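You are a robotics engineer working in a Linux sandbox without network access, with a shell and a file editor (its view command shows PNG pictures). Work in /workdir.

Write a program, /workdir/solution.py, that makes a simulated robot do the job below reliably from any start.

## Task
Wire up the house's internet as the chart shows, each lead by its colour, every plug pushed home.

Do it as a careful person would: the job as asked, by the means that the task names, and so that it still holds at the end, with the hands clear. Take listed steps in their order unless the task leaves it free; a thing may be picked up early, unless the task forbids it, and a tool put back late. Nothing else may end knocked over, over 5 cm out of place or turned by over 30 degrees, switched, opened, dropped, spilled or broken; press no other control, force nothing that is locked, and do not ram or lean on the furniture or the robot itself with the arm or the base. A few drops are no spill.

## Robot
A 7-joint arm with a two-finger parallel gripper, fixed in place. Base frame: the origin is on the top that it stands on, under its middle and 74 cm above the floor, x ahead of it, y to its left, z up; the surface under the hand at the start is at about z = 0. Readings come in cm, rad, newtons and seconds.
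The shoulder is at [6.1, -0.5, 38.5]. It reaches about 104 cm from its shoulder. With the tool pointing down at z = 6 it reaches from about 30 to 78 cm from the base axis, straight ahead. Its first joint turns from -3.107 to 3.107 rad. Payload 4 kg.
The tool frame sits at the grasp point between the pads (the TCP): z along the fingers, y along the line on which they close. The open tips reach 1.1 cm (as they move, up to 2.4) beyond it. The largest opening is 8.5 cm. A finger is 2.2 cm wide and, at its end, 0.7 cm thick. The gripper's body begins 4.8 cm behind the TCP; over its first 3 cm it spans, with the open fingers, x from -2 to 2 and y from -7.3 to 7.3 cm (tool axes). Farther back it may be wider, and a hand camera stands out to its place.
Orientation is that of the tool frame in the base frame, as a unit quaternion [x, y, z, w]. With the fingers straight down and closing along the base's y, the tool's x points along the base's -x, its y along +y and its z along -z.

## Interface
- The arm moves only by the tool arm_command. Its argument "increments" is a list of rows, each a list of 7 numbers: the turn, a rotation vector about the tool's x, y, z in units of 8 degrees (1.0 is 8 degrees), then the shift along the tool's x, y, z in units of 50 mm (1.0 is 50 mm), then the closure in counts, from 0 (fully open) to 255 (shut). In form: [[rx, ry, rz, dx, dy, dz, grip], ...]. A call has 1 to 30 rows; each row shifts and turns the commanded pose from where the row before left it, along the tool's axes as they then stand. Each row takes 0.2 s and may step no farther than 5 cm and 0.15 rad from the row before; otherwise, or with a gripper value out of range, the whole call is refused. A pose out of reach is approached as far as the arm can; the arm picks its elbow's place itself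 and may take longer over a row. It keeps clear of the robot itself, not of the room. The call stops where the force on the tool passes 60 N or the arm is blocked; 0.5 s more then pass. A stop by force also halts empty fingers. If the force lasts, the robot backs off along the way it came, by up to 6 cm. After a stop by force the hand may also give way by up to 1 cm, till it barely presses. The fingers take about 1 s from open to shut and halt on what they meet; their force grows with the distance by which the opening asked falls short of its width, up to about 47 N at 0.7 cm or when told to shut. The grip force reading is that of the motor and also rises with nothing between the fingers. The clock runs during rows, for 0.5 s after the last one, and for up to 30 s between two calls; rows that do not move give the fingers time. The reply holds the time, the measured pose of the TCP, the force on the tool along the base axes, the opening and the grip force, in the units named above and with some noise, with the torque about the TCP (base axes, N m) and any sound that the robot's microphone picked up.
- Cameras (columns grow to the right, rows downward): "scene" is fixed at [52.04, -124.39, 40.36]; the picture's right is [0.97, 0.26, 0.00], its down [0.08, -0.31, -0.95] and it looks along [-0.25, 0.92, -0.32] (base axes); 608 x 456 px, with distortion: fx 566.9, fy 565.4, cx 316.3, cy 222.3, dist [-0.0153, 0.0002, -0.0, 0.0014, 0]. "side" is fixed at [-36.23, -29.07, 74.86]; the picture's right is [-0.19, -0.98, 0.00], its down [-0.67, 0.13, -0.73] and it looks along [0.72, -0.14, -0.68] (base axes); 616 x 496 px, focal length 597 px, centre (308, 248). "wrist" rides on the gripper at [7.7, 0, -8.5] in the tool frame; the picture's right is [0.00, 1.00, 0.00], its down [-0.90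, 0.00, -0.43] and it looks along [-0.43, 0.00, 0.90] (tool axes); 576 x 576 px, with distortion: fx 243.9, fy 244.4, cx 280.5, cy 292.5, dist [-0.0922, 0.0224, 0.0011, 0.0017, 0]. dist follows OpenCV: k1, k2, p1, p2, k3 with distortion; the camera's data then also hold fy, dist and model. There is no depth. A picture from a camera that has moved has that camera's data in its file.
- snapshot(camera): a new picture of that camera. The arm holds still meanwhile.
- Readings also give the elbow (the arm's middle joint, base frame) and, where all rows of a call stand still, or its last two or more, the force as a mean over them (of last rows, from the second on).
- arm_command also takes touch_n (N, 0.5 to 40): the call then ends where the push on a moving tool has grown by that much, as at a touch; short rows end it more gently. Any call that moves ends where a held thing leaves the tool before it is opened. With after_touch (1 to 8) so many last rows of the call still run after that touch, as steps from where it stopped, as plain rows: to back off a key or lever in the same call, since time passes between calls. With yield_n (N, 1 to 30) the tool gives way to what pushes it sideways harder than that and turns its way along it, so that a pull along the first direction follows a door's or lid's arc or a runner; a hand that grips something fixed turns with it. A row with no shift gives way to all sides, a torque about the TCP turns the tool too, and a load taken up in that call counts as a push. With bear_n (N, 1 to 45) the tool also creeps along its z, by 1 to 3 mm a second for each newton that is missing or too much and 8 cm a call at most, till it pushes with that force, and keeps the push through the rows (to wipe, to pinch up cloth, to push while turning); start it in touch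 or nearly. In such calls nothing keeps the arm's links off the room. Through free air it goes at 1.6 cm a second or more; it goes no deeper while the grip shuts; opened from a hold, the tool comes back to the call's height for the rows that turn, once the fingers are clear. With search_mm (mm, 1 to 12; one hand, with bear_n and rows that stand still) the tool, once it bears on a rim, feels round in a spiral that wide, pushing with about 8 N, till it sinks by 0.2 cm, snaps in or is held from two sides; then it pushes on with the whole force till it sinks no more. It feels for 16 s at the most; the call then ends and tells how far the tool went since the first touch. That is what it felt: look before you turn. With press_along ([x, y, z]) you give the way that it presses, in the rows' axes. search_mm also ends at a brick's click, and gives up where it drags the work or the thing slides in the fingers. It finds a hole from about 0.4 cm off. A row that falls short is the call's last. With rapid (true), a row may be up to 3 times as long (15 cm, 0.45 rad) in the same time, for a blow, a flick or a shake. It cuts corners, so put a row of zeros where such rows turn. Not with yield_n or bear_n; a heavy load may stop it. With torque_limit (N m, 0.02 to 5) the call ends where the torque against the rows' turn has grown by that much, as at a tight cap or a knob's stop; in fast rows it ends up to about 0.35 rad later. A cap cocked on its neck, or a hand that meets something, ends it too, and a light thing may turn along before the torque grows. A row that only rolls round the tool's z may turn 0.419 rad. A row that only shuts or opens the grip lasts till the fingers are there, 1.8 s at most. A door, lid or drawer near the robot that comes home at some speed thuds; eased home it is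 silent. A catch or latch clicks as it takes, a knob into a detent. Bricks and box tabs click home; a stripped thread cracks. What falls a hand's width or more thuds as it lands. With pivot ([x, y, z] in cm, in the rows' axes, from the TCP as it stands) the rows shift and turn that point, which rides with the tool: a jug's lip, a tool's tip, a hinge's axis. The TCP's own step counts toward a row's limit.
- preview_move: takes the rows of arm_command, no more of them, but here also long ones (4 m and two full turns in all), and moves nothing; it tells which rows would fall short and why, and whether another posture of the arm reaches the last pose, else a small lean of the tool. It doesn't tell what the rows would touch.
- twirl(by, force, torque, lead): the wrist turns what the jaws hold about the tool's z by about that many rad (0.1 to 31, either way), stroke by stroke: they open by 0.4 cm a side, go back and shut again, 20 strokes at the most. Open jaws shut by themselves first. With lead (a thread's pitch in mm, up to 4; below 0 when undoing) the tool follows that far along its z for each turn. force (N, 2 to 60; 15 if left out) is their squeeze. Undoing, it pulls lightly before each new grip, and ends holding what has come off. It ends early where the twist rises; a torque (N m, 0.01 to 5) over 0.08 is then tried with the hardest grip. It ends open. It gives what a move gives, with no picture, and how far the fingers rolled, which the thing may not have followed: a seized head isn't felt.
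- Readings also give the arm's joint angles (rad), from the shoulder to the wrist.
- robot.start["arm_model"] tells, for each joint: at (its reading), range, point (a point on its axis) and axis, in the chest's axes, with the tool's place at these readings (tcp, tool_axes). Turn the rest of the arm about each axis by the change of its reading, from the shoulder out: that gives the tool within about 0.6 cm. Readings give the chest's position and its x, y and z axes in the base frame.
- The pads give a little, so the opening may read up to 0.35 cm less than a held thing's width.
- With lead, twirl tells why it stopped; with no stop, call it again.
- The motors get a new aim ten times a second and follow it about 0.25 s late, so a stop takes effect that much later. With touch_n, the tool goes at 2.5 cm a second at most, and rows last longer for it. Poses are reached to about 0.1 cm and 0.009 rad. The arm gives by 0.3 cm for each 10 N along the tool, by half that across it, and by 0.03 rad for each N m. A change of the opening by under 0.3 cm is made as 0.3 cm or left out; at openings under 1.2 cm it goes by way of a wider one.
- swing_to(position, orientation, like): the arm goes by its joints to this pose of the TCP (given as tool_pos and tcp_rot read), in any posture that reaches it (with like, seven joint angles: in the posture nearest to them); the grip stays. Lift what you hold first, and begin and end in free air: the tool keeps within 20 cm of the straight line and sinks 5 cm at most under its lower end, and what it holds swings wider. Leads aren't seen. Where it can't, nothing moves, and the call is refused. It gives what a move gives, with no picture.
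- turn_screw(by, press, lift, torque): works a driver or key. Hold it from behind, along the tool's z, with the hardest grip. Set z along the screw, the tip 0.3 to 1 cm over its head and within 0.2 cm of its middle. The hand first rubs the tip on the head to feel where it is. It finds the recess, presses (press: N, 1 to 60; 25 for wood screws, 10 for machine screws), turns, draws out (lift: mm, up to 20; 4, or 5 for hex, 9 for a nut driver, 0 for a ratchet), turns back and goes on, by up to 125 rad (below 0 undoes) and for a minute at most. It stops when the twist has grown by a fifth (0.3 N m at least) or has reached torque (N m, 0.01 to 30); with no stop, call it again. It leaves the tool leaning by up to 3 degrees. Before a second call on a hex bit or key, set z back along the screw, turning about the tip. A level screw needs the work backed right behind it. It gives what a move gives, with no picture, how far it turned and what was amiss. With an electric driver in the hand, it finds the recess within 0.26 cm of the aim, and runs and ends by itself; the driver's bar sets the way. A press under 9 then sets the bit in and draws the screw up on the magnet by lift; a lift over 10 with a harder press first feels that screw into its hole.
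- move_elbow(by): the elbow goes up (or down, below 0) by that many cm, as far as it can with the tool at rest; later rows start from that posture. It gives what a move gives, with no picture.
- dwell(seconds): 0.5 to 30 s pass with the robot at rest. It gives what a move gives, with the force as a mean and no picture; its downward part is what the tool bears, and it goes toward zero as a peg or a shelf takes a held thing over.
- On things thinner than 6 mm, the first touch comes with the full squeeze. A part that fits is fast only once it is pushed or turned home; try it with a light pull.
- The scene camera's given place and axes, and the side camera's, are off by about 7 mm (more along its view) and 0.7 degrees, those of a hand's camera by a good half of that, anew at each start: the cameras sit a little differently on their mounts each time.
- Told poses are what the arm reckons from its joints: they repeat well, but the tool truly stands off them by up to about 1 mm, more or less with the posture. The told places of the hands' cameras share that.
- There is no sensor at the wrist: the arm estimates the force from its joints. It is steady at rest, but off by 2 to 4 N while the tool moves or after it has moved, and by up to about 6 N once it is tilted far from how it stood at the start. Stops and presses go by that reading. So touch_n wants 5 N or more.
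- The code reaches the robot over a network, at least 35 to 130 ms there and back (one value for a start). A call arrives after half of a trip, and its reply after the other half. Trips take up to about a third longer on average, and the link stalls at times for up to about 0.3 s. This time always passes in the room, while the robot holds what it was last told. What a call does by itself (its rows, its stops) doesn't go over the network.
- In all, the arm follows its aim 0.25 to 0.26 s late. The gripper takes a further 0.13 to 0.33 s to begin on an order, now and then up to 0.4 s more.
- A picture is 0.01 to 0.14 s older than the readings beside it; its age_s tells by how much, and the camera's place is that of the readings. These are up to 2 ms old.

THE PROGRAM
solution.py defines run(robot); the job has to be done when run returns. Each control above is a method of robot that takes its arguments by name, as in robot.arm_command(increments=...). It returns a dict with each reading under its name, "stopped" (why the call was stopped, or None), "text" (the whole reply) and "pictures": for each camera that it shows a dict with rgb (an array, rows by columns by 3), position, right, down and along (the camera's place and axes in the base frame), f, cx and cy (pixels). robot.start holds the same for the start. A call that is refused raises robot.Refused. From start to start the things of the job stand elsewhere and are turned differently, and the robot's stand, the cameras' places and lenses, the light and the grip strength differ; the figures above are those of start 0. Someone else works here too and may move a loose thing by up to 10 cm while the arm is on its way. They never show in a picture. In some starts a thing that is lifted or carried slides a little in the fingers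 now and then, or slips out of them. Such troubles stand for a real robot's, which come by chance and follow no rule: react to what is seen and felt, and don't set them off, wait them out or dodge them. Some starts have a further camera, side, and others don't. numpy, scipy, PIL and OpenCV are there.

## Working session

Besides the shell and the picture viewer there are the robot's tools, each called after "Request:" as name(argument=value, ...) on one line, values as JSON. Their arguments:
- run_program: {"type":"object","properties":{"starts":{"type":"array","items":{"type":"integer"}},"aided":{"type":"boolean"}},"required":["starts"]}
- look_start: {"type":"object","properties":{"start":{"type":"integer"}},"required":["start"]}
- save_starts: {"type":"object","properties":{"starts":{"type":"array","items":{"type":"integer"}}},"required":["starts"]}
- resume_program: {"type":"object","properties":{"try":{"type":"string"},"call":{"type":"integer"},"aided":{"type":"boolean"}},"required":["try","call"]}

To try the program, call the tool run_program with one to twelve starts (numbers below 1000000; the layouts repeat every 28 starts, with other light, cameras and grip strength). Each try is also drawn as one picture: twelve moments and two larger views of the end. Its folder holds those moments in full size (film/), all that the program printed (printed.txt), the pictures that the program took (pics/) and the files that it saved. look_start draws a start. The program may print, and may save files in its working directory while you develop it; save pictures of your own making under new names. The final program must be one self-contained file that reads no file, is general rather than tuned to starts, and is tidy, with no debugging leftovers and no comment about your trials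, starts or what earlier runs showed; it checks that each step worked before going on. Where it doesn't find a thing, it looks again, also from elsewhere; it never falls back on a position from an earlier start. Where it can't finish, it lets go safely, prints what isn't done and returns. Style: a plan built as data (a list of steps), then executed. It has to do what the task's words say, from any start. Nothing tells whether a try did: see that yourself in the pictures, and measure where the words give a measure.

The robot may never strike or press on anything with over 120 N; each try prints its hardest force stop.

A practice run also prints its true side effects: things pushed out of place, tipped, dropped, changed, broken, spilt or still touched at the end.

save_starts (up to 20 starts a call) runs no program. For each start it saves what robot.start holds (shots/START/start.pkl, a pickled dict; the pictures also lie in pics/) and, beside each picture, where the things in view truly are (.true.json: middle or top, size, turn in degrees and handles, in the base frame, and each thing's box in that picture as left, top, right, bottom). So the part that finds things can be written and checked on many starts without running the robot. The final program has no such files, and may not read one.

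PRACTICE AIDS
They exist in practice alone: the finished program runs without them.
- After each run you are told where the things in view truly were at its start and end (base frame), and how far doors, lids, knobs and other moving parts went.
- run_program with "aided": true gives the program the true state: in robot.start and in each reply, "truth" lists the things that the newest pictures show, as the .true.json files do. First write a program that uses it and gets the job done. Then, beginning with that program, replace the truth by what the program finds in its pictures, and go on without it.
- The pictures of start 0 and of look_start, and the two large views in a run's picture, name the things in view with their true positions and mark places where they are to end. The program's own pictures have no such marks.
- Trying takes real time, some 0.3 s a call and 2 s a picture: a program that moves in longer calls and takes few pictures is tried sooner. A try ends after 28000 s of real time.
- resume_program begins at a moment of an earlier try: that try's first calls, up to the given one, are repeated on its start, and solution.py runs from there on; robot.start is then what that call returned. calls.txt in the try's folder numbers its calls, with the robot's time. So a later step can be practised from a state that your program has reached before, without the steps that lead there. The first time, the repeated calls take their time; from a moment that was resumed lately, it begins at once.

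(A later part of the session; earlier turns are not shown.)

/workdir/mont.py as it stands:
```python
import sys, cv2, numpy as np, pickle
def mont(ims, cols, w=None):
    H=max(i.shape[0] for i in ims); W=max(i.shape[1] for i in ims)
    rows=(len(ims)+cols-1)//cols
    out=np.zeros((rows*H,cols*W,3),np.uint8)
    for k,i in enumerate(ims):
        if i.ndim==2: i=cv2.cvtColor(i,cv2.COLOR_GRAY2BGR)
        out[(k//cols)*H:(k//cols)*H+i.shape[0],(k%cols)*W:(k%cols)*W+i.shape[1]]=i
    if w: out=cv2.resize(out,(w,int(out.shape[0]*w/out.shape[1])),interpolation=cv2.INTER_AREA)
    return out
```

View /workdir/tmp/m0.png

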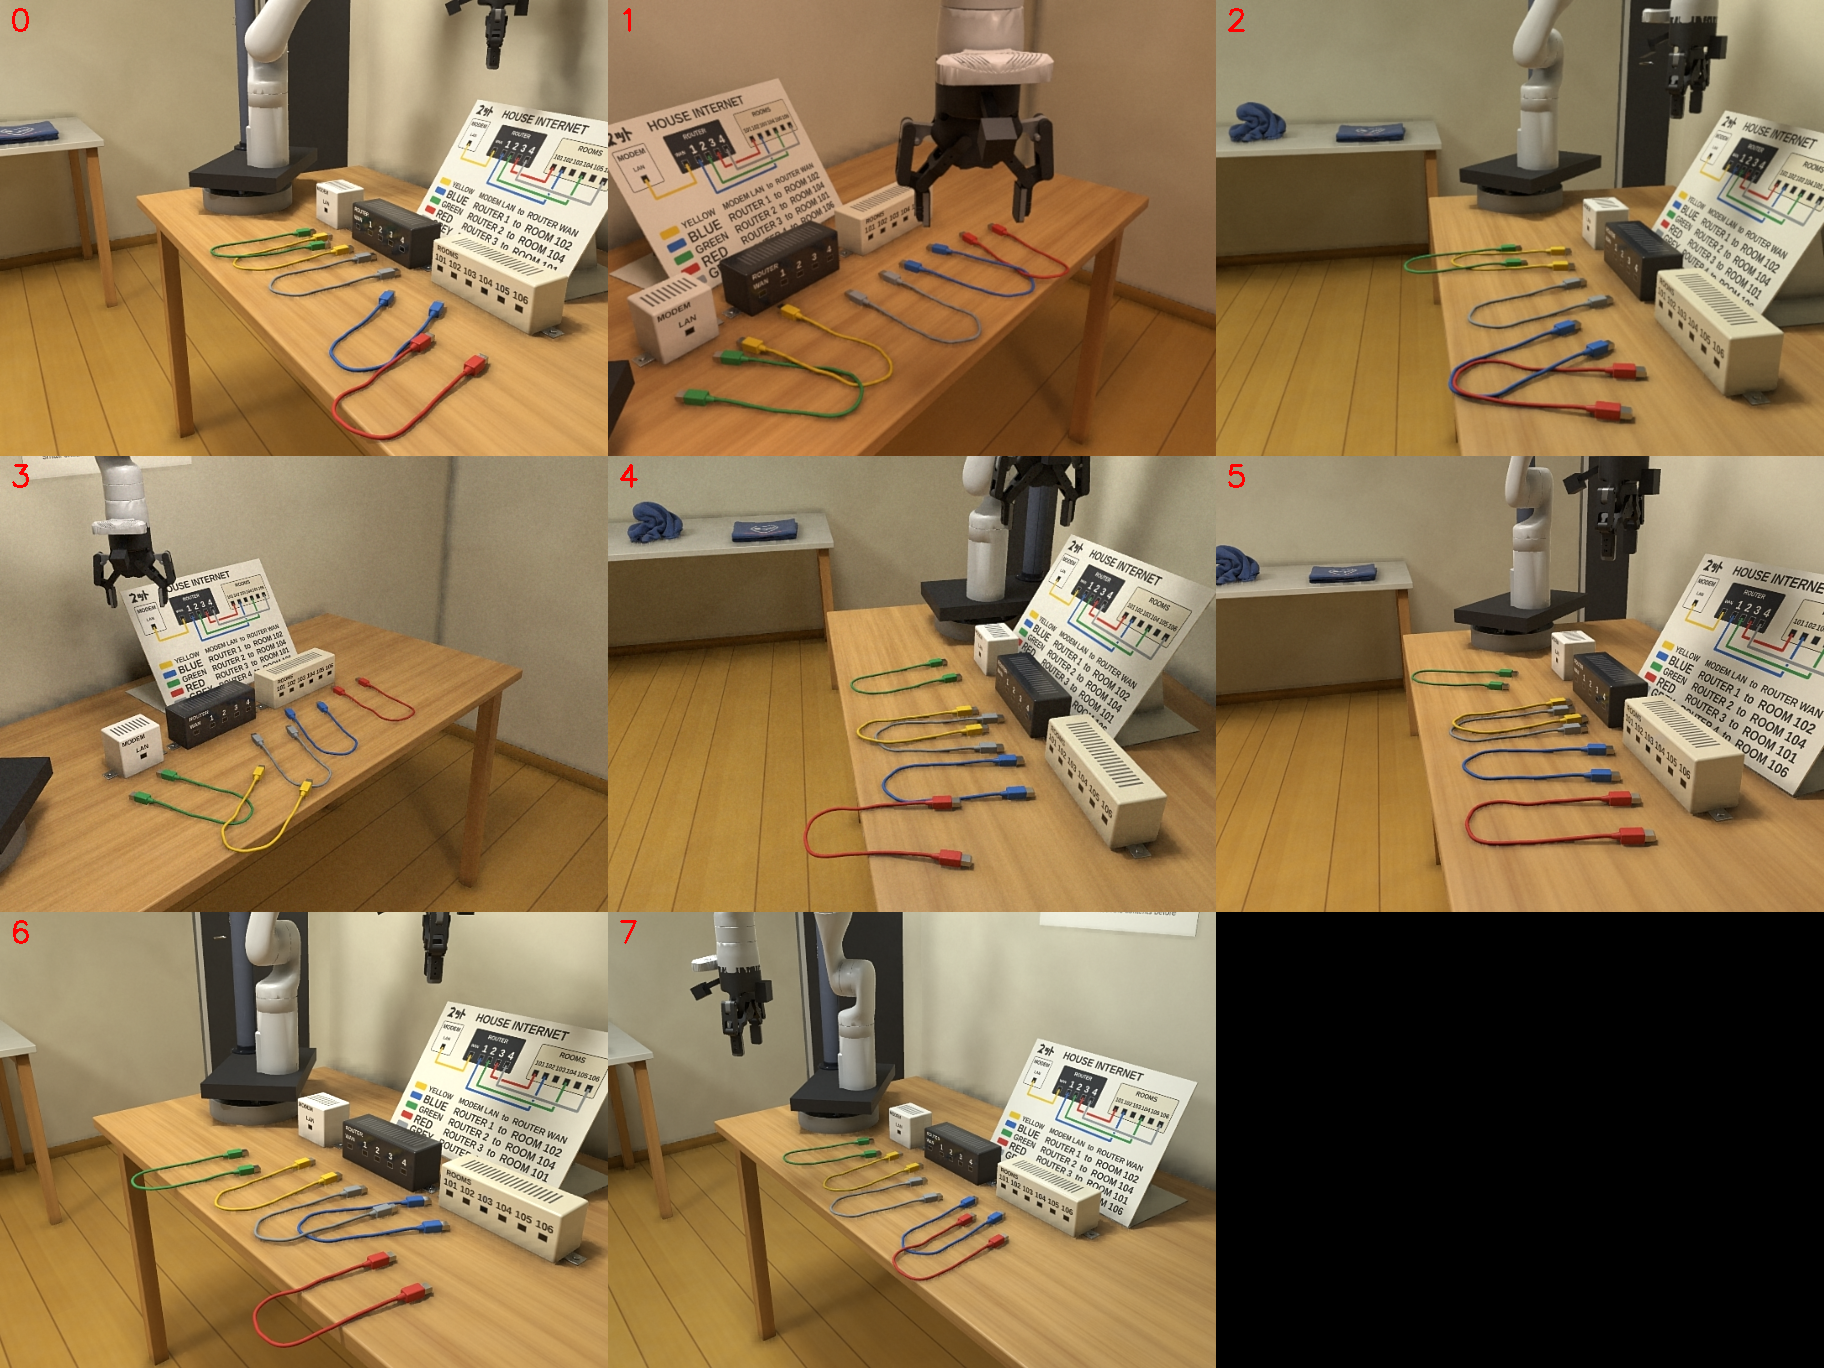

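View /workdir/tmp/m1.png

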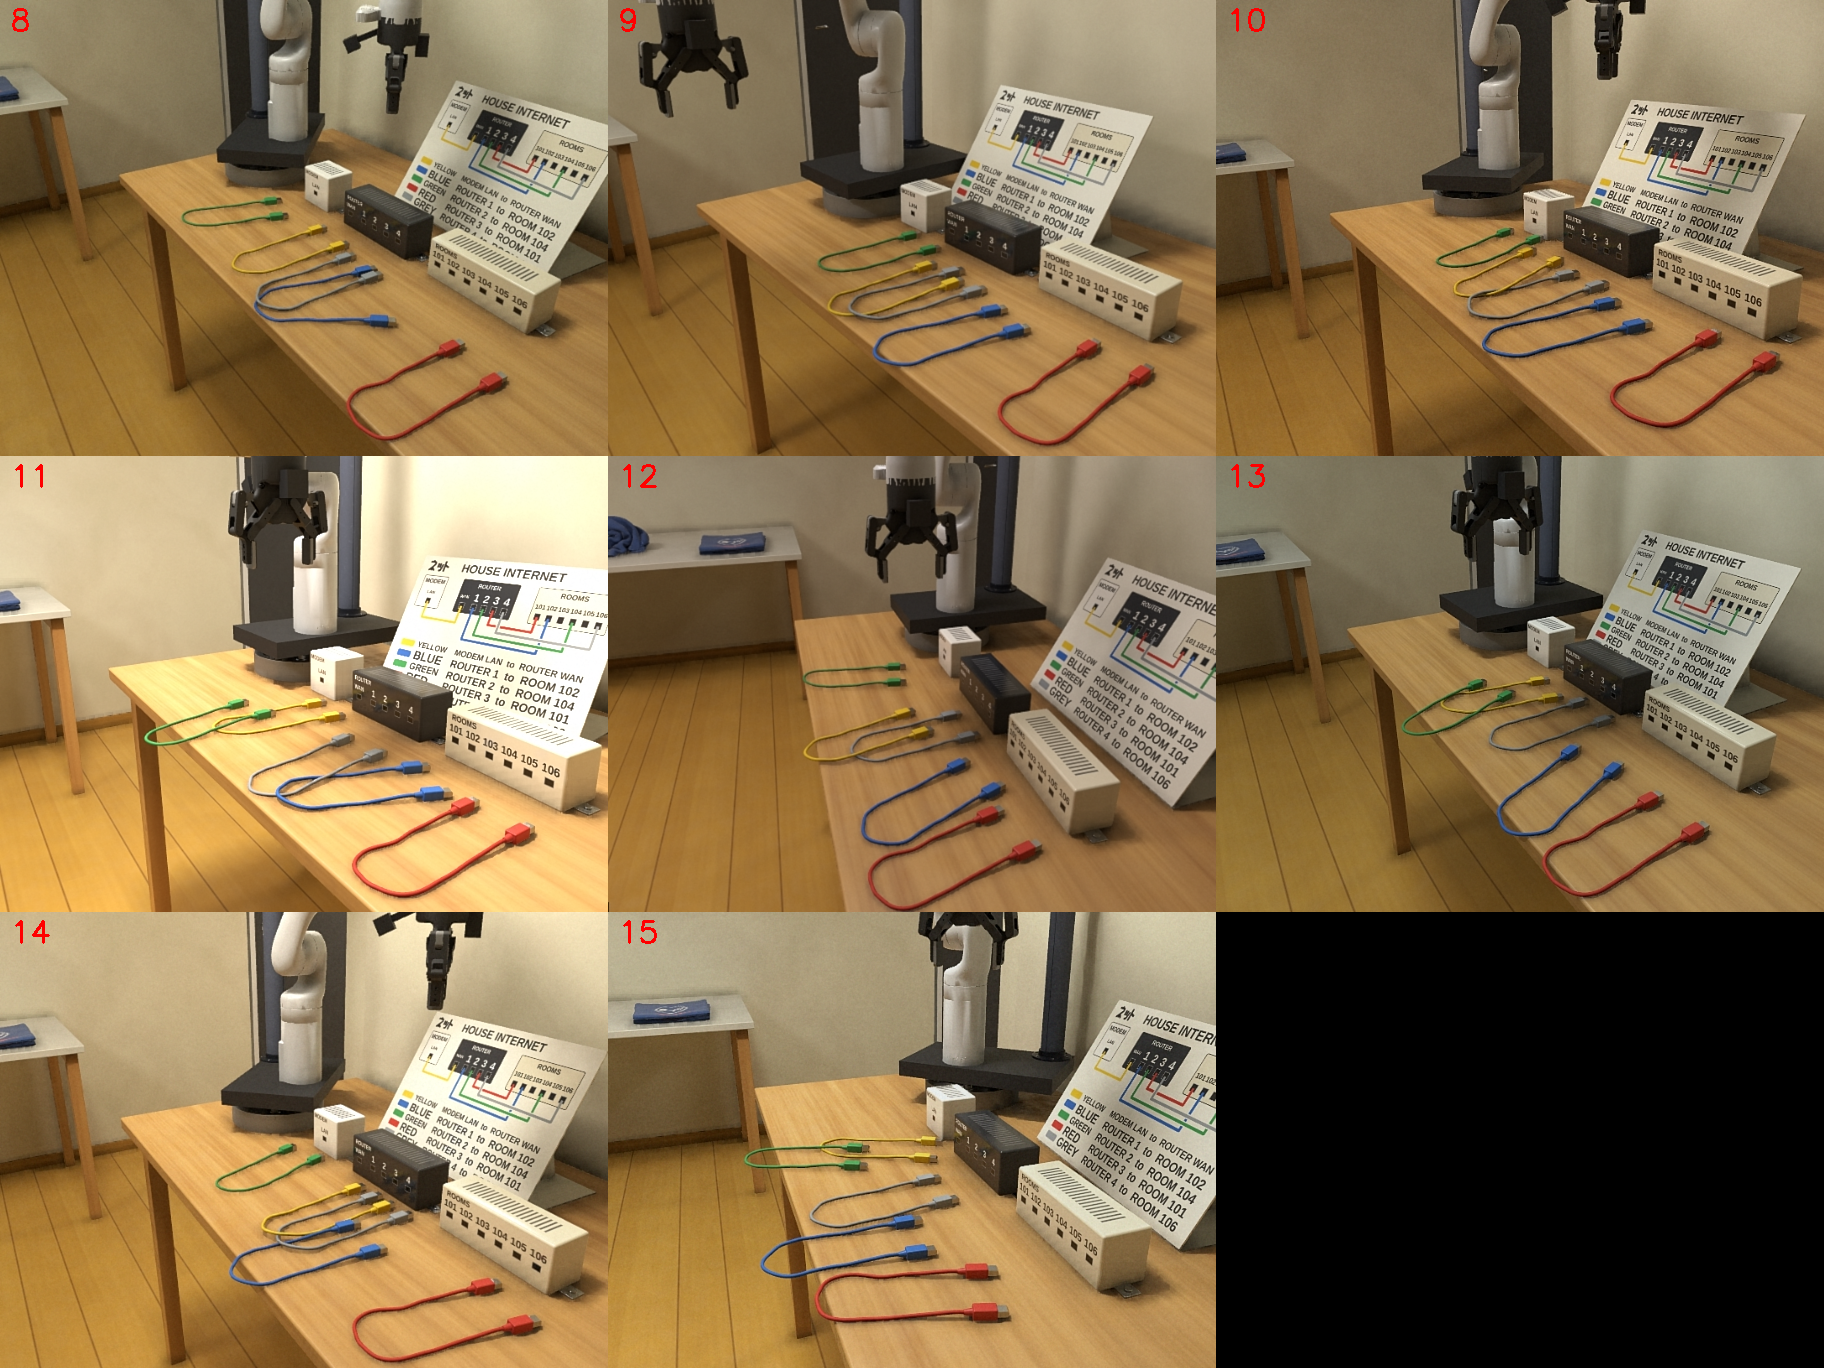

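View /workdir/tmp/m2.png

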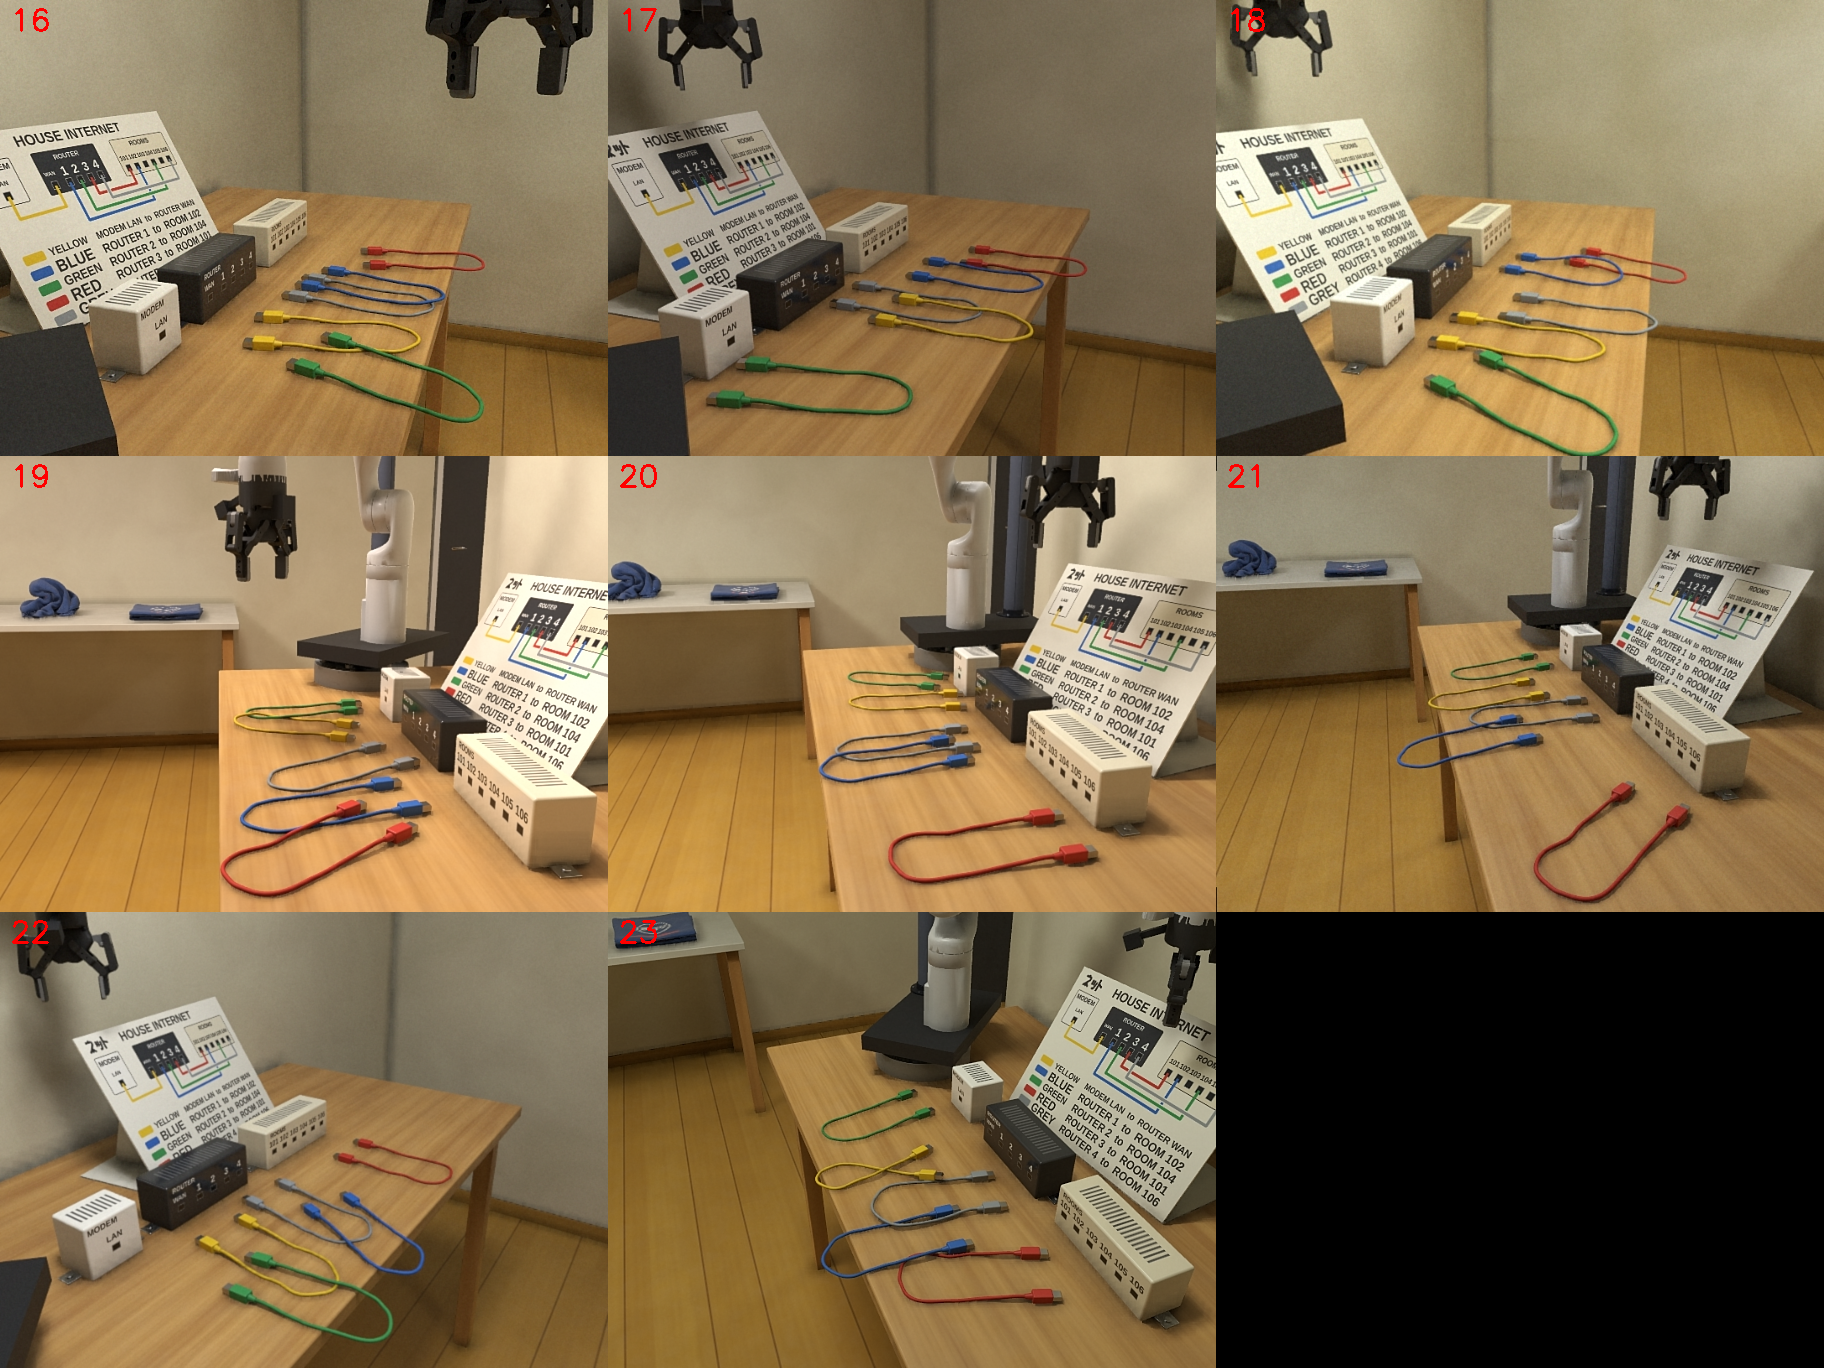

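View /workdir/tmp/m3.png

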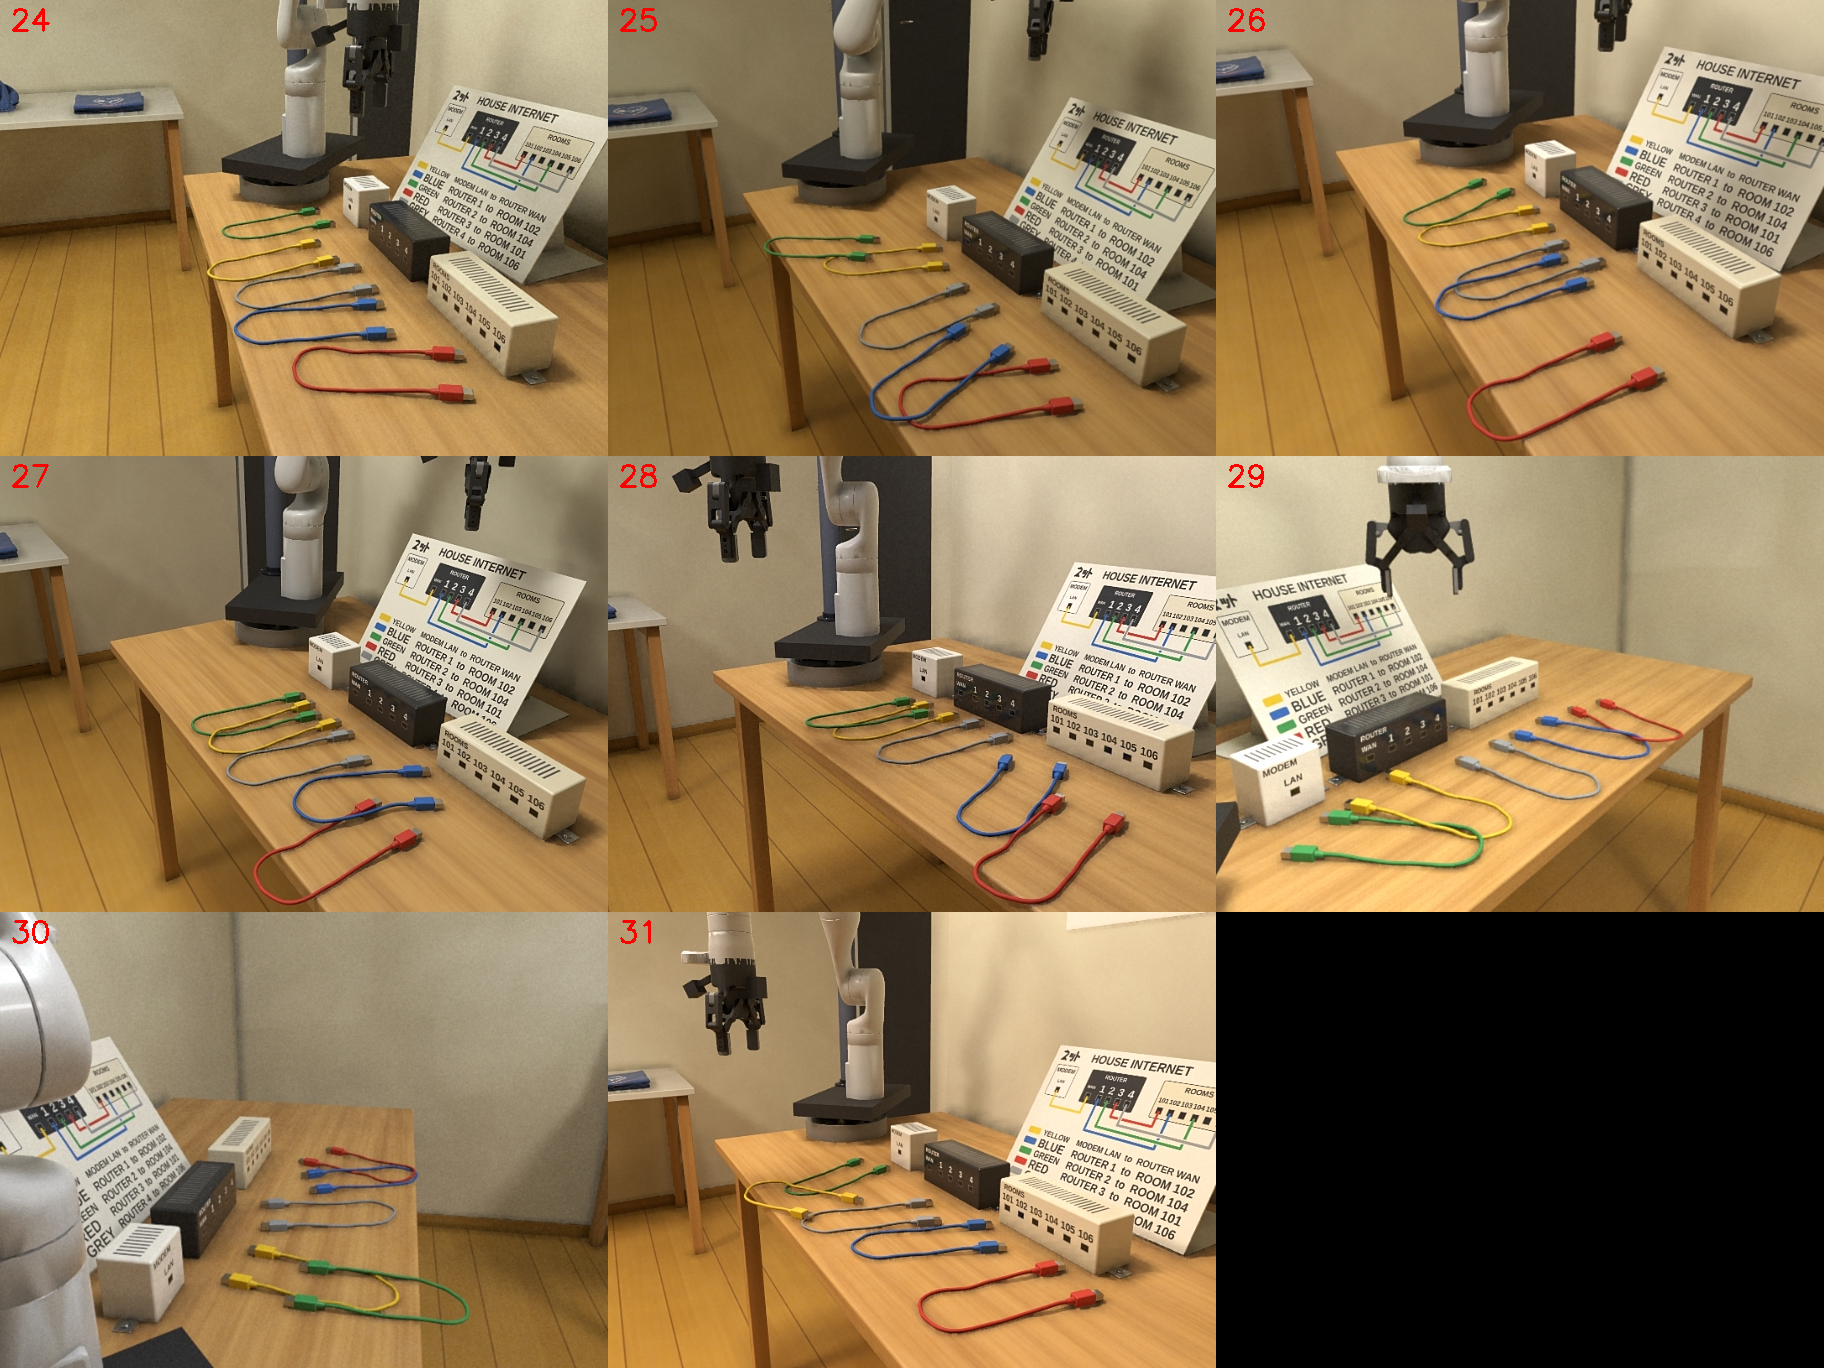

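```bash
cd /workdir; cat > lay.py <<'EOF'
import json,pickle,numpy as np,cv2
from mont import mont
def truth(s):
    out={}
    for c in ['scene','wrist','side']:
        for t in json.load(open(f'shots/{s}/pics/000_{c}.true.json'))['things']:
            out[(t['name'],tuple(t['centre']))]=t
    return list(out.values())
if __name__=='__main__':
  for s in range(32):
    T=truth(s)
    P=[t for t in T if 'plug' in t['name']]
    r=[np.hypot(t['centre'][0]-6,t['centre'][1]) for t in P]
    print(s,len(P),'r %.1f %.1f'%(min(r),max(r)),'z',sorted(set(t['centre'][2] for t in P)),'tilt',sorted(set(t.get('tilt') for t in P)),'yaw',[int(t['yaw']) for t in P], set(t['name'] for t in T if 'plug' not in t['name'] and 'lead' not in t['name']), set(tuple(t['size']) for t in P))
EOF
python3 lay.py; python3 -c "
import cv2
a=cv2.imread('shots/29/pics/000_scene.png')[230:456,0:420]
b=cv2.imread('shots/15/pics/000_scene.png')[200:426,170:590]
import numpy as np
cv2.imwrite('tmp/a.png',cv2.resize(np.vstack([a,b]),None,fx=3,fy=3,interpolation=cv2.INTER_CUBIC))"
```

```text
0 10 r 24.3 78.4 z [0.7] tilt [90] yaw [-43, -45, -12, -12, -54, -53, -28, -28, -50, -50] {'wiring chart'} {(1.6, 1.4, 5.1)}
1 10 r 20.5 84.4 z [0.7, 0.8] tilt [87, 90] yaw [-32, -40, -37, -35, -14, -15, -61, -58, -46, -46] set() {(1.6, 1.4, 5.1)}
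2 10 r 34.4 87.1 z [0.7, 0.8] tilt [87, 90] yaw [-55, -55, -22, -20, -48, -46, -60, -67, -30, -30] {'wiring chart'} {(1.6, 1.4, 5.1)}
3 10 r 28.3 90.3 z [0.7, 0.8] tilt [88, 90, 92] yaw [-102, -108, -68, -68, -25, -25, -55, -55, -64, -66] {'wiring chart'} {(1.6, 1.4, 5.1)}
4 10 r 22.0 76.5 z [0.7] tilt [90] yaw [-2, 1, -10, -7, 8, 8, -10, -22, -9, -11] {'wiring chart'} {(1.6, 1.4, 5.1)}
5 10 r 25.9 84.2 z [0.7] tilt [90] yaw [-44, -44, -62, -62, -72, -72, -59, -59, -49, -49] {'wiring chart'} {(1.6, 1.4, 5.1)}
6 10 r 27.9 73.4 z [0.7] tilt [90] yaw [-45, -45, -72, -73, -60, -60, -55, -55, -57, -56] {'wiring chart'} {(1.6, 1.4, 5.1)}
7 10 r 16.6 69.8 z [0.7] tilt [90] yaw [-45, -45, -39, -37, -65, -65, -38, -40, -60, -60] set() {(1.6, 1.4, 5.1)}
8 10 r 19.2 81.7 z [0.7] tilt [90] yaw [-48, -49, -60, -85, -67, -68, -50, -50, -49, -50] {'wiring chart'} {(1.6, 1.4, 5.1)}
9 10 r 18.6 73.6 z [0.7] tilt [90] yaw [-4, -3, -18, -15, -10, -10, 3, 3, -12, -10] set() {(1.6, 1.4, 5.1)}
10 10 r 24.2 85.5 z [0.7, 0.8] tilt [88, 90, 91] yaw [-27, -21, -54, -54, -27, -27, -37, -37, -51, -41] {'wiring chart'} {(1.6, 1.4, 5.1)}
11 10 r 21.7 71.8 z [0.7, 0.8] tilt [87, 90] yaw [-9, -9, -22, -21, 10, 9, 5, 5, 11, 11] set() {(1.6, 1.4, 5.1)}
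12 10 r 20.2 71.7 z [0.7] tilt [89, 90] yaw [16, 15, 22, 22, -13, -13, 14, 14, 6, 7] {'wiring chart'} {(1.6, 1.4, 5.1)}
13 10 r 24.4 73.7 z [0.7, 0.8] tilt [87, 88, 90] yaw [-14, -14, 20, 20, 17, 20, 4, 4, -1, -1] set() {(1.6, 1.4, 5.1)}
14 10 r 19.9 79.5 z [0.7] tilt [90] yaw [-43, -42, -50, -51, -29, -29, -58, -58, -44, -44] {'wiring chart'} {(1.6, 1.4, 5.1)}
15 10 r 25.5 75.3 z [0.7] tilt [89, 90] yaw [17, 17, 42, 38, 22, 21, 27, 27, 48, 51] {'wiring chart'} {(1.6, 1.4, 5.1)}
16 10 r 36.0 76.5 z [0.7] tilt [90] yaw [-33, -32, -50, -46, -59, -60, -29, -29, -49, -49] set() {(1.6, 1.4, 5.1)}
17 10 r 19.1 80.6 z [0.7] tilt [88, 90] yaw [-42, -44, -44, -44, -30, -30, -38, -39, -42, -42] {'wiring chart'} {(1.6, 1.4, 5.1)}
18 10 r 26.6 79.1 z [0.7] tilt [90] yaw [-45, -45, -53, -53, -71, -71, -60, -61, -46, -46] {'wiring chart'} {(1.6, 1.4, 5.1)}
19 10 r 21.2 74.4 z [0.7] tilt [88, 89, 90] yaw [-77, -73, -35, -35, -44, -33, -11, -12, -22, -22] set() {(1.6, 1.4, 5.1)}
20 10 r 12.6 79.8 z [0.7] tilt [90] yaw [-12, -13, 7, 7, -29, -29, 0, 0, -1, 0] {'wiring chart'} {(1.6, 1.4, 5.1)}
21 10 r 18.8 79.3 z [0.7] tilt [90] yaw [6, 6, 9, 9, 11, 11, 33, 33, -6, -6] {'wiring chart'} {(1.6, 1.4, 5.1)}
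22 10 r 35.5 80.2 z [0.7, 0.8] tilt [87, 88, 90] yaw [-51, -51, -68, -68, -43, -40, -44, -44, -52, -52] {'wiring chart'} {(1.6, 1.4, 5.1)}
23 10 r 17.7 69.4 z [0.7, 0.8, 1.1] tilt [87, 90, 92, 98] yaw [152, 94, -50, -48, -34, -34, -68, -66, -58, -58] {'wiring chart'} {(1.6, 1.4, 5.1)}
24 10 r 14.2 77.0 z [0.7] tilt [90] yaw [-38, -38, -58, -58, -40, -40, -68, -68, -46, -46] {'wiring chart'} {(1.6, 1.4, 5.1)}
25 10 r 29.4 84.5 z [0.7] tilt [89, 90] yaw [-65, -65, -26, -26, -79, -79, -62, -61, -40, -40] {'wiring chart'} {(1.6, 1.4, 5.1)}
26 10 r 20.5 83.6 z [0.7] tilt [90] yaw [-53, -53, -45, -46, -23, -23, -42, -42, -46, -43] {'wiring chart'} {(1.6, 1.4, 5.1)}
27 10 r 35.1 76.3 z [0.7] tilt [90] yaw [-45, -48, -74, -74, -55, -54, -41, -41, -57, -59] {'wiring chart'} {(1.6, 1.4, 5.1)}
28 10 r 24.3 78.4 z [0.7] tilt [90] yaw [-43, -45, -12, -12, -54, -53, -28, -28, -50, -50] set() {(1.6, 1.4, 5.1)}
29 10 r 20.5 84.4 z [0.7, 0.8] tilt [87, 90] yaw [-32, -40, -37, -35, -14, -15, -61, -58, -46, -46] {'wiring chart'} {(1.6, 1.4, 5.1)}
30 10 r 34.4 87.1 z [0.7, 0.8] tilt [87, 90] yaw [-55, -55, -22, -20, -48, -46, -60, -67, -30, -30] {'wiring chart'} {(1.6, 1.4, 5.1)}
31 10 r 28.3 90.3 z [0.7, 0.8] tilt [88, 90, 92] yaw [-102, -108, -68, -68, -25, -25, -55, -55, -64, -66] set() {(1.6, 1.4, 5.1)}
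```

View /workdir/tmp/a.png

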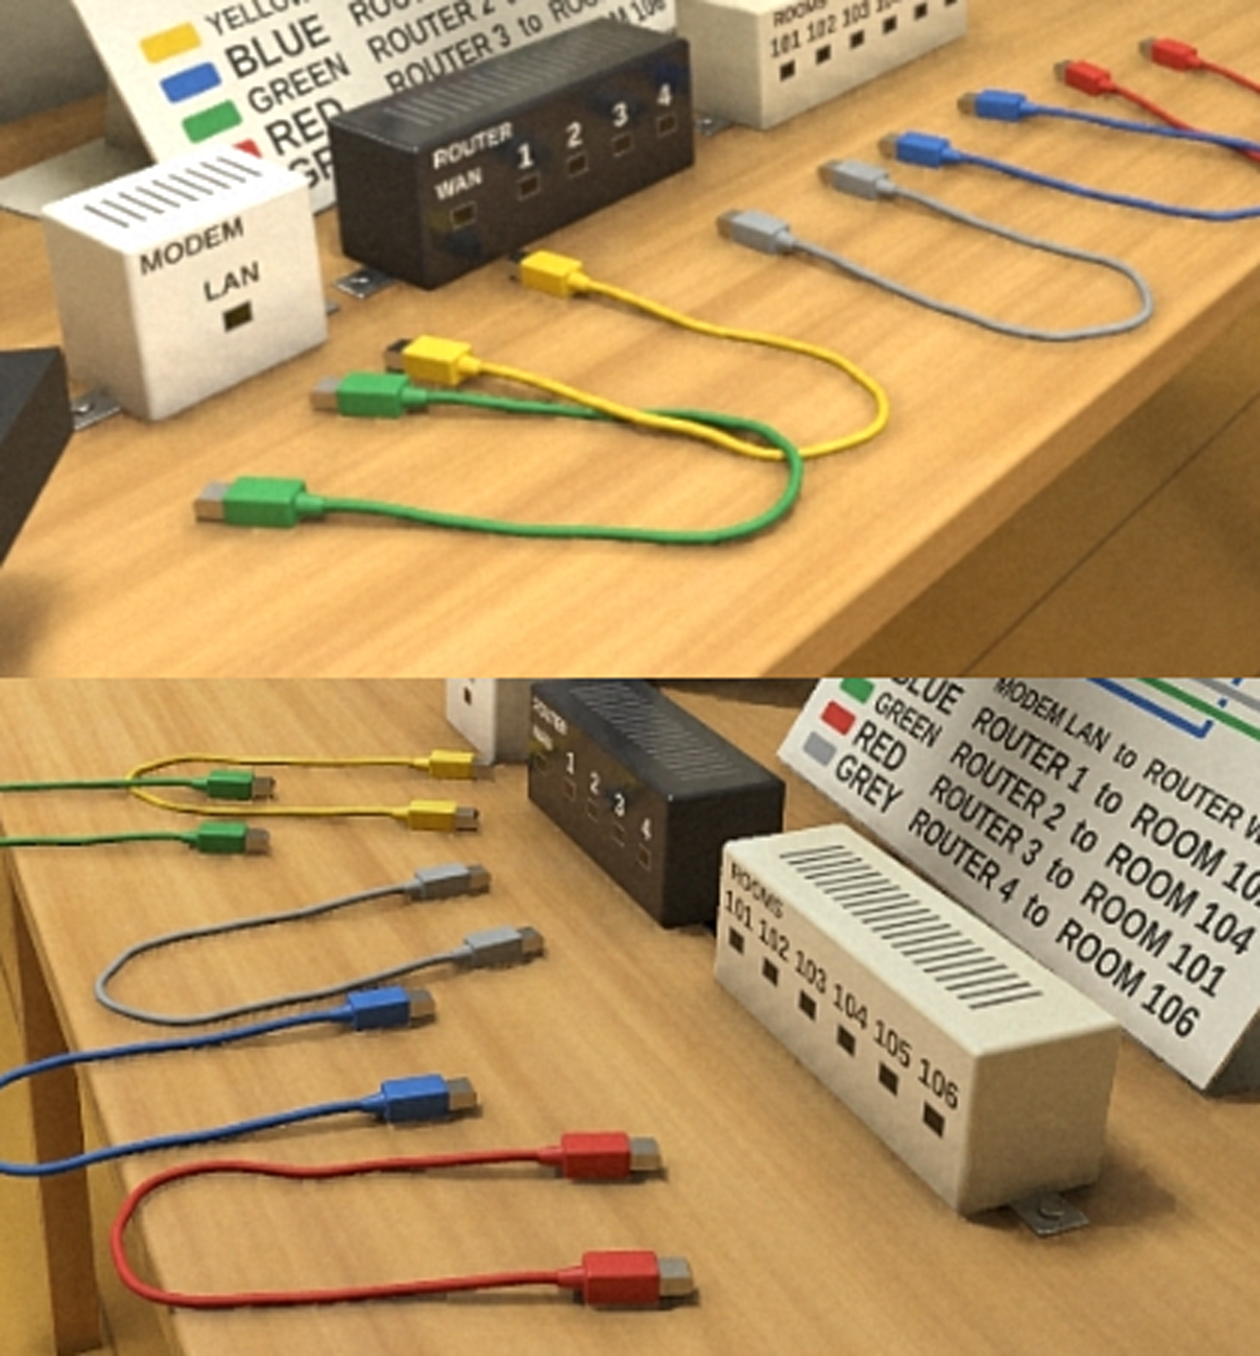

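```bash
cd /workdir; cat > exlib.py <<'EOF'
import numpy as np, pickle, time
from scipy.spatial.transform import Rotation as Rot
def unit(v): v=np.asarray(v,float); return v/np.linalg.norm(v)
def down(yaw,pitch=0.,roll=0.):
    """fingers down, facing yaw (deg); pitch>0 leans hand back (fingers point forward); roll about facing axis"""
    R0=np.diag([-1.,1,-1])
    return Rot.from_euler('z',yaw,degrees=True).as_matrix()@Rot.from_euler('x',roll,degrees=True).as_matrix()@Rot.from_euler('y',-pitch,degrees=True).as_matrix()@R0
class Arm:
    def __init__(s,robot):
        s.r=robot; s.grip=0; s.take(robot.start); s.shots=[]
    def take(s,rep):
        s.rep=rep; s.p=np.array(rep['tool_pos'],float); s.R=Rot.from_quat(rep['tcp_rot']).as_matrix(); return rep
    def rows(s,p,R,step=4.5,ang=0.14,grip=None,p0=None,R0=None):
        p0=s.p if p0 is None else p0; R0=s.R if R0 is None else R0
        g=s.grip if grip is None else grip
        rv=Rot.from_matrix(R0.T@R).as_rotvec(); d=np.asarray(p,float)-p0
        n=max(1,int(np.ceil(max(np.linalg.norm(d)/step,np.linalg.norm(rv)/ang))))
        out=[]
        for i in range(n):
            Ri=R0@Rot.from_rotvec(rv*i/n).as_matrix()
            out.append([*(np.degrees(rv/n)/8),*(Ri.T@d/n/5),g])
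        return [[float(x) for x in r] for r in out]
    def go(s,p,R=None,step=4.5,verbose=True,**kw):
        R=s.R if R is None else R
        rows=s.rows(p,R,step)
        while rows:
            rep=s.take(s.r.arm_command(increments=rows[:30],**kw)); rows=rows[30:]
            if rep['stopped']: break
        if verbose: print('go',np.round(p,2),'err',np.round(s.p-p,2),np.round(np.degrees(Rot.from_matrix(R.T@s.R).as_rotvec()),2),'stop',rep['stopped'],'F',rep['force'],'w',rep['width'],'t',rep['t'],'q',rep['joint angles'],list(rep.get('pictures',{})))
        return rep
    def jaws(s,g,n=1):
        s.grip=g
        rep=s.take(s.r.arm_command(increments=[[0,0,0,0,0,0,g]]*n)); print('jaws',g,rep['width'],rep['finger_force'],rep['tool_pos'],rep['t']); return rep
    def snap(s,cam='wrist'):
        rep=s.r.snapshot(camera=cam)
        s.shots.append(dict(cam=cam,pic=rep['pictures'][cam],p=s.p.copy(),R=s.R.copy(),truth=rep.get('truth'),rep={k:v for k,v in rep.items() if k not in('pictures','truth')}))
        return rep
    def save(s): pickle.dump(s.shots,open('shots.pkl','wb'))
EOF
cat > body.py <<'EOF'
def run(robot):
    import os,sys
    print(os.getcwd(),sys.version,[a for a in dir(robot) if not a.startswith('_')])
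    a=Arm(robot); t0=time.time()
    yaw=43.; n=np.array([np.cos(np.radians(yaw)),np.sin(np.radians(yaw)),0]); u=np.array([n[1],-n[0],0]); Z=np.array([0,0,1.])
    c=np.array([34.8,-29.9,0])
    rep=a.go(c+Z*35,down(yaw)); print(rep['text']); print('wall',time.time()-t0)
    print(a.snap()['text']); print('wall',time.time()-t0)
    a.go(c+Z*20-u*8,down(yaw)); a.snap()
    a.go(c+Z*20+u*20,down(yaw)); a.snap()
    a.go(c+Z*8+u*22+n*3,down(yaw,20)); a.snap()
    a.go(c+Z*8+u*0,down(yaw,20)); a.snap()
    a.go(c+Z*4+u*0,down(yaw,0)); a.snap()
    for g in (100,150,170,190,210,230,255): a.jaws(g)
    a.snap()
    a.jaws(0)
    a.go(c+Z*8-u*0,down(yaw,0))
    a.go(c+Z*8-u*12,down(yaw,20,10)); a.snap(); a.snap('scene'); a.snap('side')
    print(robot.preview_move(increments=[[0,0,0,0,-5,0,0],[0,0,0,0,25,0,0]]))
    print('wall',time.time()-t0)
    a.save()
EOF
cat exlib.py body.py > solution.py
```

```text
(no output)
```

Request:
run_program(starts=[0], aided=true)

```text
start 0: the program ran to its end; ended at 24 s after 27 calls; force stops 0; side effects: none; picture: runs/003_start0/film.png
truly, at the start (base frame, cm): yellow lead middle [18.8, -32.9, 0.4]; yellow plug middle [24.4, -21.6, 0.7], turned -43.0 degrees; yellow plug middle [30.0, -27.3, 0.7], turned -45.0 degrees; blue lead middle [41.8, -57.8, 0.4]; blue plug middle [41.3, -45.6, 0.7], turned -12.0 degrees; blue plug middle [49.2, -47.3, 0.7], turned -12.0 degrees; green lead middle [13.0, -29.9, 0.5]; green plug middle [20.3, -19.6, 0.7], turned -54.0 degrees; green plug middle [25.0, -26.1, 0.7], turned -53.0 degrees; red lead middle [45.7, -69.9, 0.4]; red plug middle [47.8, -57.5, 0.7], turned -28.0 degrees; red plug middle [54.9, -61.3, 0.7], turned -28.0 degrees; grey lead middle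 [28.3, -40.7, 0.4]; grey plug middle [34.8, -29.9, 0.7], turned -50.0 degrees; grey plug middle [40.0, -36.0, 0.7], turned -50.0 degrees; wiring chart middle [61.5, -17.1, 13.3], turned -52.0 degrees
truly, at the end (base frame, cm): yellow lead middle [18.8, -32.9, 0.4]; yellow plug middle [24.4, -21.6, 0.7], turned -43.0 degrees; yellow plug middle [30.0, -27.3, 0.7], turned -45.0 degrees; blue lead middle [41.8, -57.8, 0.4]; blue plug middle [41.3, -45.6, 0.7], turned -12.0 degrees; blue plug middle [49.2, -47.3, 0.7], turned -12.0 degrees; green lead middle [13.0, -29.9, 0.5]; green plug middle [20.3, -19.6, 0.7], turned -54.0 degrees; green plug middle [25.0, -26.1, 0.7], turned -53.0 degrees; red lead middle [45.7, -69.9, 0.4]; red plug middle [47.8, -57.5, 0.7], turned -28.0 degrees; red plug middle [54.9, -61.3, 0.7], turned -28.0 degrees; grey lead middle [28.3, -40.7, 0.4]; grey plug middle [34.8, -29.9, 0.7], turned -50.0 degrees; grey plug middle [40.0, -36.0, 0.7], turned -50.0 degrees; wiring chart middle [61.5, -17.1, 13.3], turned -52.0 degrees
her posture of the arm reaches the last pose)', 'would fall short': 'row 2 (row 2: joint 4 at its end (1 is at the shoulder); short by 87.0 cm and 0.0 rad; another posture of the arm reaches the last pose)', 'truth': [{'name': 'yellow lead', 'centre': [18.8, -32.9, 0.4], 'corners': [[11.9, -35.7, 0.2], [14.8, -39.5, 0.2], [28.4, -28.9, 0.7], [22.8, -23.3, 0.7]], 'top_z': 0.8}, {'name': 'yellow plug', 'centre': [24.4, -21.6, 0.7], 'size': [1.6, 1.4, 5.1], 'yaw': -43.0, 'tilt': 90, 'foot_top_z': [0.0, 1.4]}, {'name': 'yellow plug', 'centre': [30.0, -27.3, 0.7], 'size': [1.6, 1.4, 5.1], 'yaw': -45.0, 'tilt': 90, 'foot_top_z': [0.0, 1.4]}, {'name': 'blue lead', 'centre': [41.8, -57.8, 0.4], 'corners': [[36.7, -63.1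, 0.2], [41.8, -65.2, 0.2], [48.7, -49.6, 0.7], [40.9, -47.9, 0.7]], 'top_z': 0.8}, {'name': 'blue plug', 'centre': [41.3, -45.6, 0.7], 'size': [1.6, 1.4, 5.1], 'yaw': -12.0, 'tilt': 90, 'foot_top_z': [0.0, 1.4]}, {'name': 'blue plug', 'centre': [49.2, -47.3, 0.7], 'size': [1.6, 1.4, 5.1], 'yaw': -12.0, 'tilt': 90, 'foot_top_z': [0.0, 1.4]}, {'name': 'green lead', 'centre': [13.0, -29.9, 0.5], 'corners': [[8.2, -35.7, 0.6], [23.1, -27.5, 0.7], [18.4, -21.0, 0.7], [5.4, -32.2, 0.3]], 'top_z': 0.8}, {'name': 'green plug', 'centre': [20.3, -19.6, 0.7], 'size': [1.6, 1.4, 5.1], 'yaw': -54.0, 'tilt': 90, 'foot_top_z': [0.0, 1.4]}, {'name': 'green plug', 'centre': [25.0, -26.1, 0.7], 'size': [1.6, 1.4, 5.1], 'yaw': -53.0, 'tilt': 90, 'foot_top_z': [0.0, 1.4]}, {'name': 'red lead', 'centre': [45.7, -69.9, 0.4], 'corners': [[39.6, -74.1, 0.2], [45.6, -77.3, 0.2], [53.7, -63.4, 0.7], [46.7, -59.6, 0.7]], 'top_z': 0.8}, {'name': 'red plug', 'centre': [47.8, -57.5, 0.7], 'size': [1.6, 1.4, 5.1], 'yaw': -28.0, 'tilt': 90, 'foot_top_z': [0.0, 1.4]}, {'name': 'red plug', 'centre': [54.9, -61.3, 0.7], 'size': [1.6, 1.4, 5.1], 'yaw': -28.0, 'tilt': 90, 'foot_top_z': [0.0, 1.4]}, {'name': 'grey lead', 'centre': [28.3, -40.7, 0.4], 'corners': [[25.5, -47.4, 0.2], [38.2, -37.5, 0.7], [33.0, -31.4, 0.7], [21.6, -42.4, 0.2]], 'top_z': 0.8}, {'name': 'grey plug', 'centre': [34.8, -29.9, 0.7], 'size': [1.6, 1.4, 5.1], 'yaw': -50.0, 'tilt': 90, 'foot_top_z': [0.0, 1.4]}, {'name': 'grey plug', 'centre': [40.0, -36.0, 0.7], 'size': [1.6, 1.4, 5.1], 'yaw': -50.0, 'tilt': 90, 'foot_top_z': [0.0, 1.4]}, {'name': 'wiring chart', 'centre': [61.5, -17.1, 13.3], 'size': [42.0, 19.3, 26.5], 'yaw': -52.0, 'tilt': 0, 'foot_top_z': [0.0, 26.5]}], 'pictures': {}}
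wall 19.289700269699097
```

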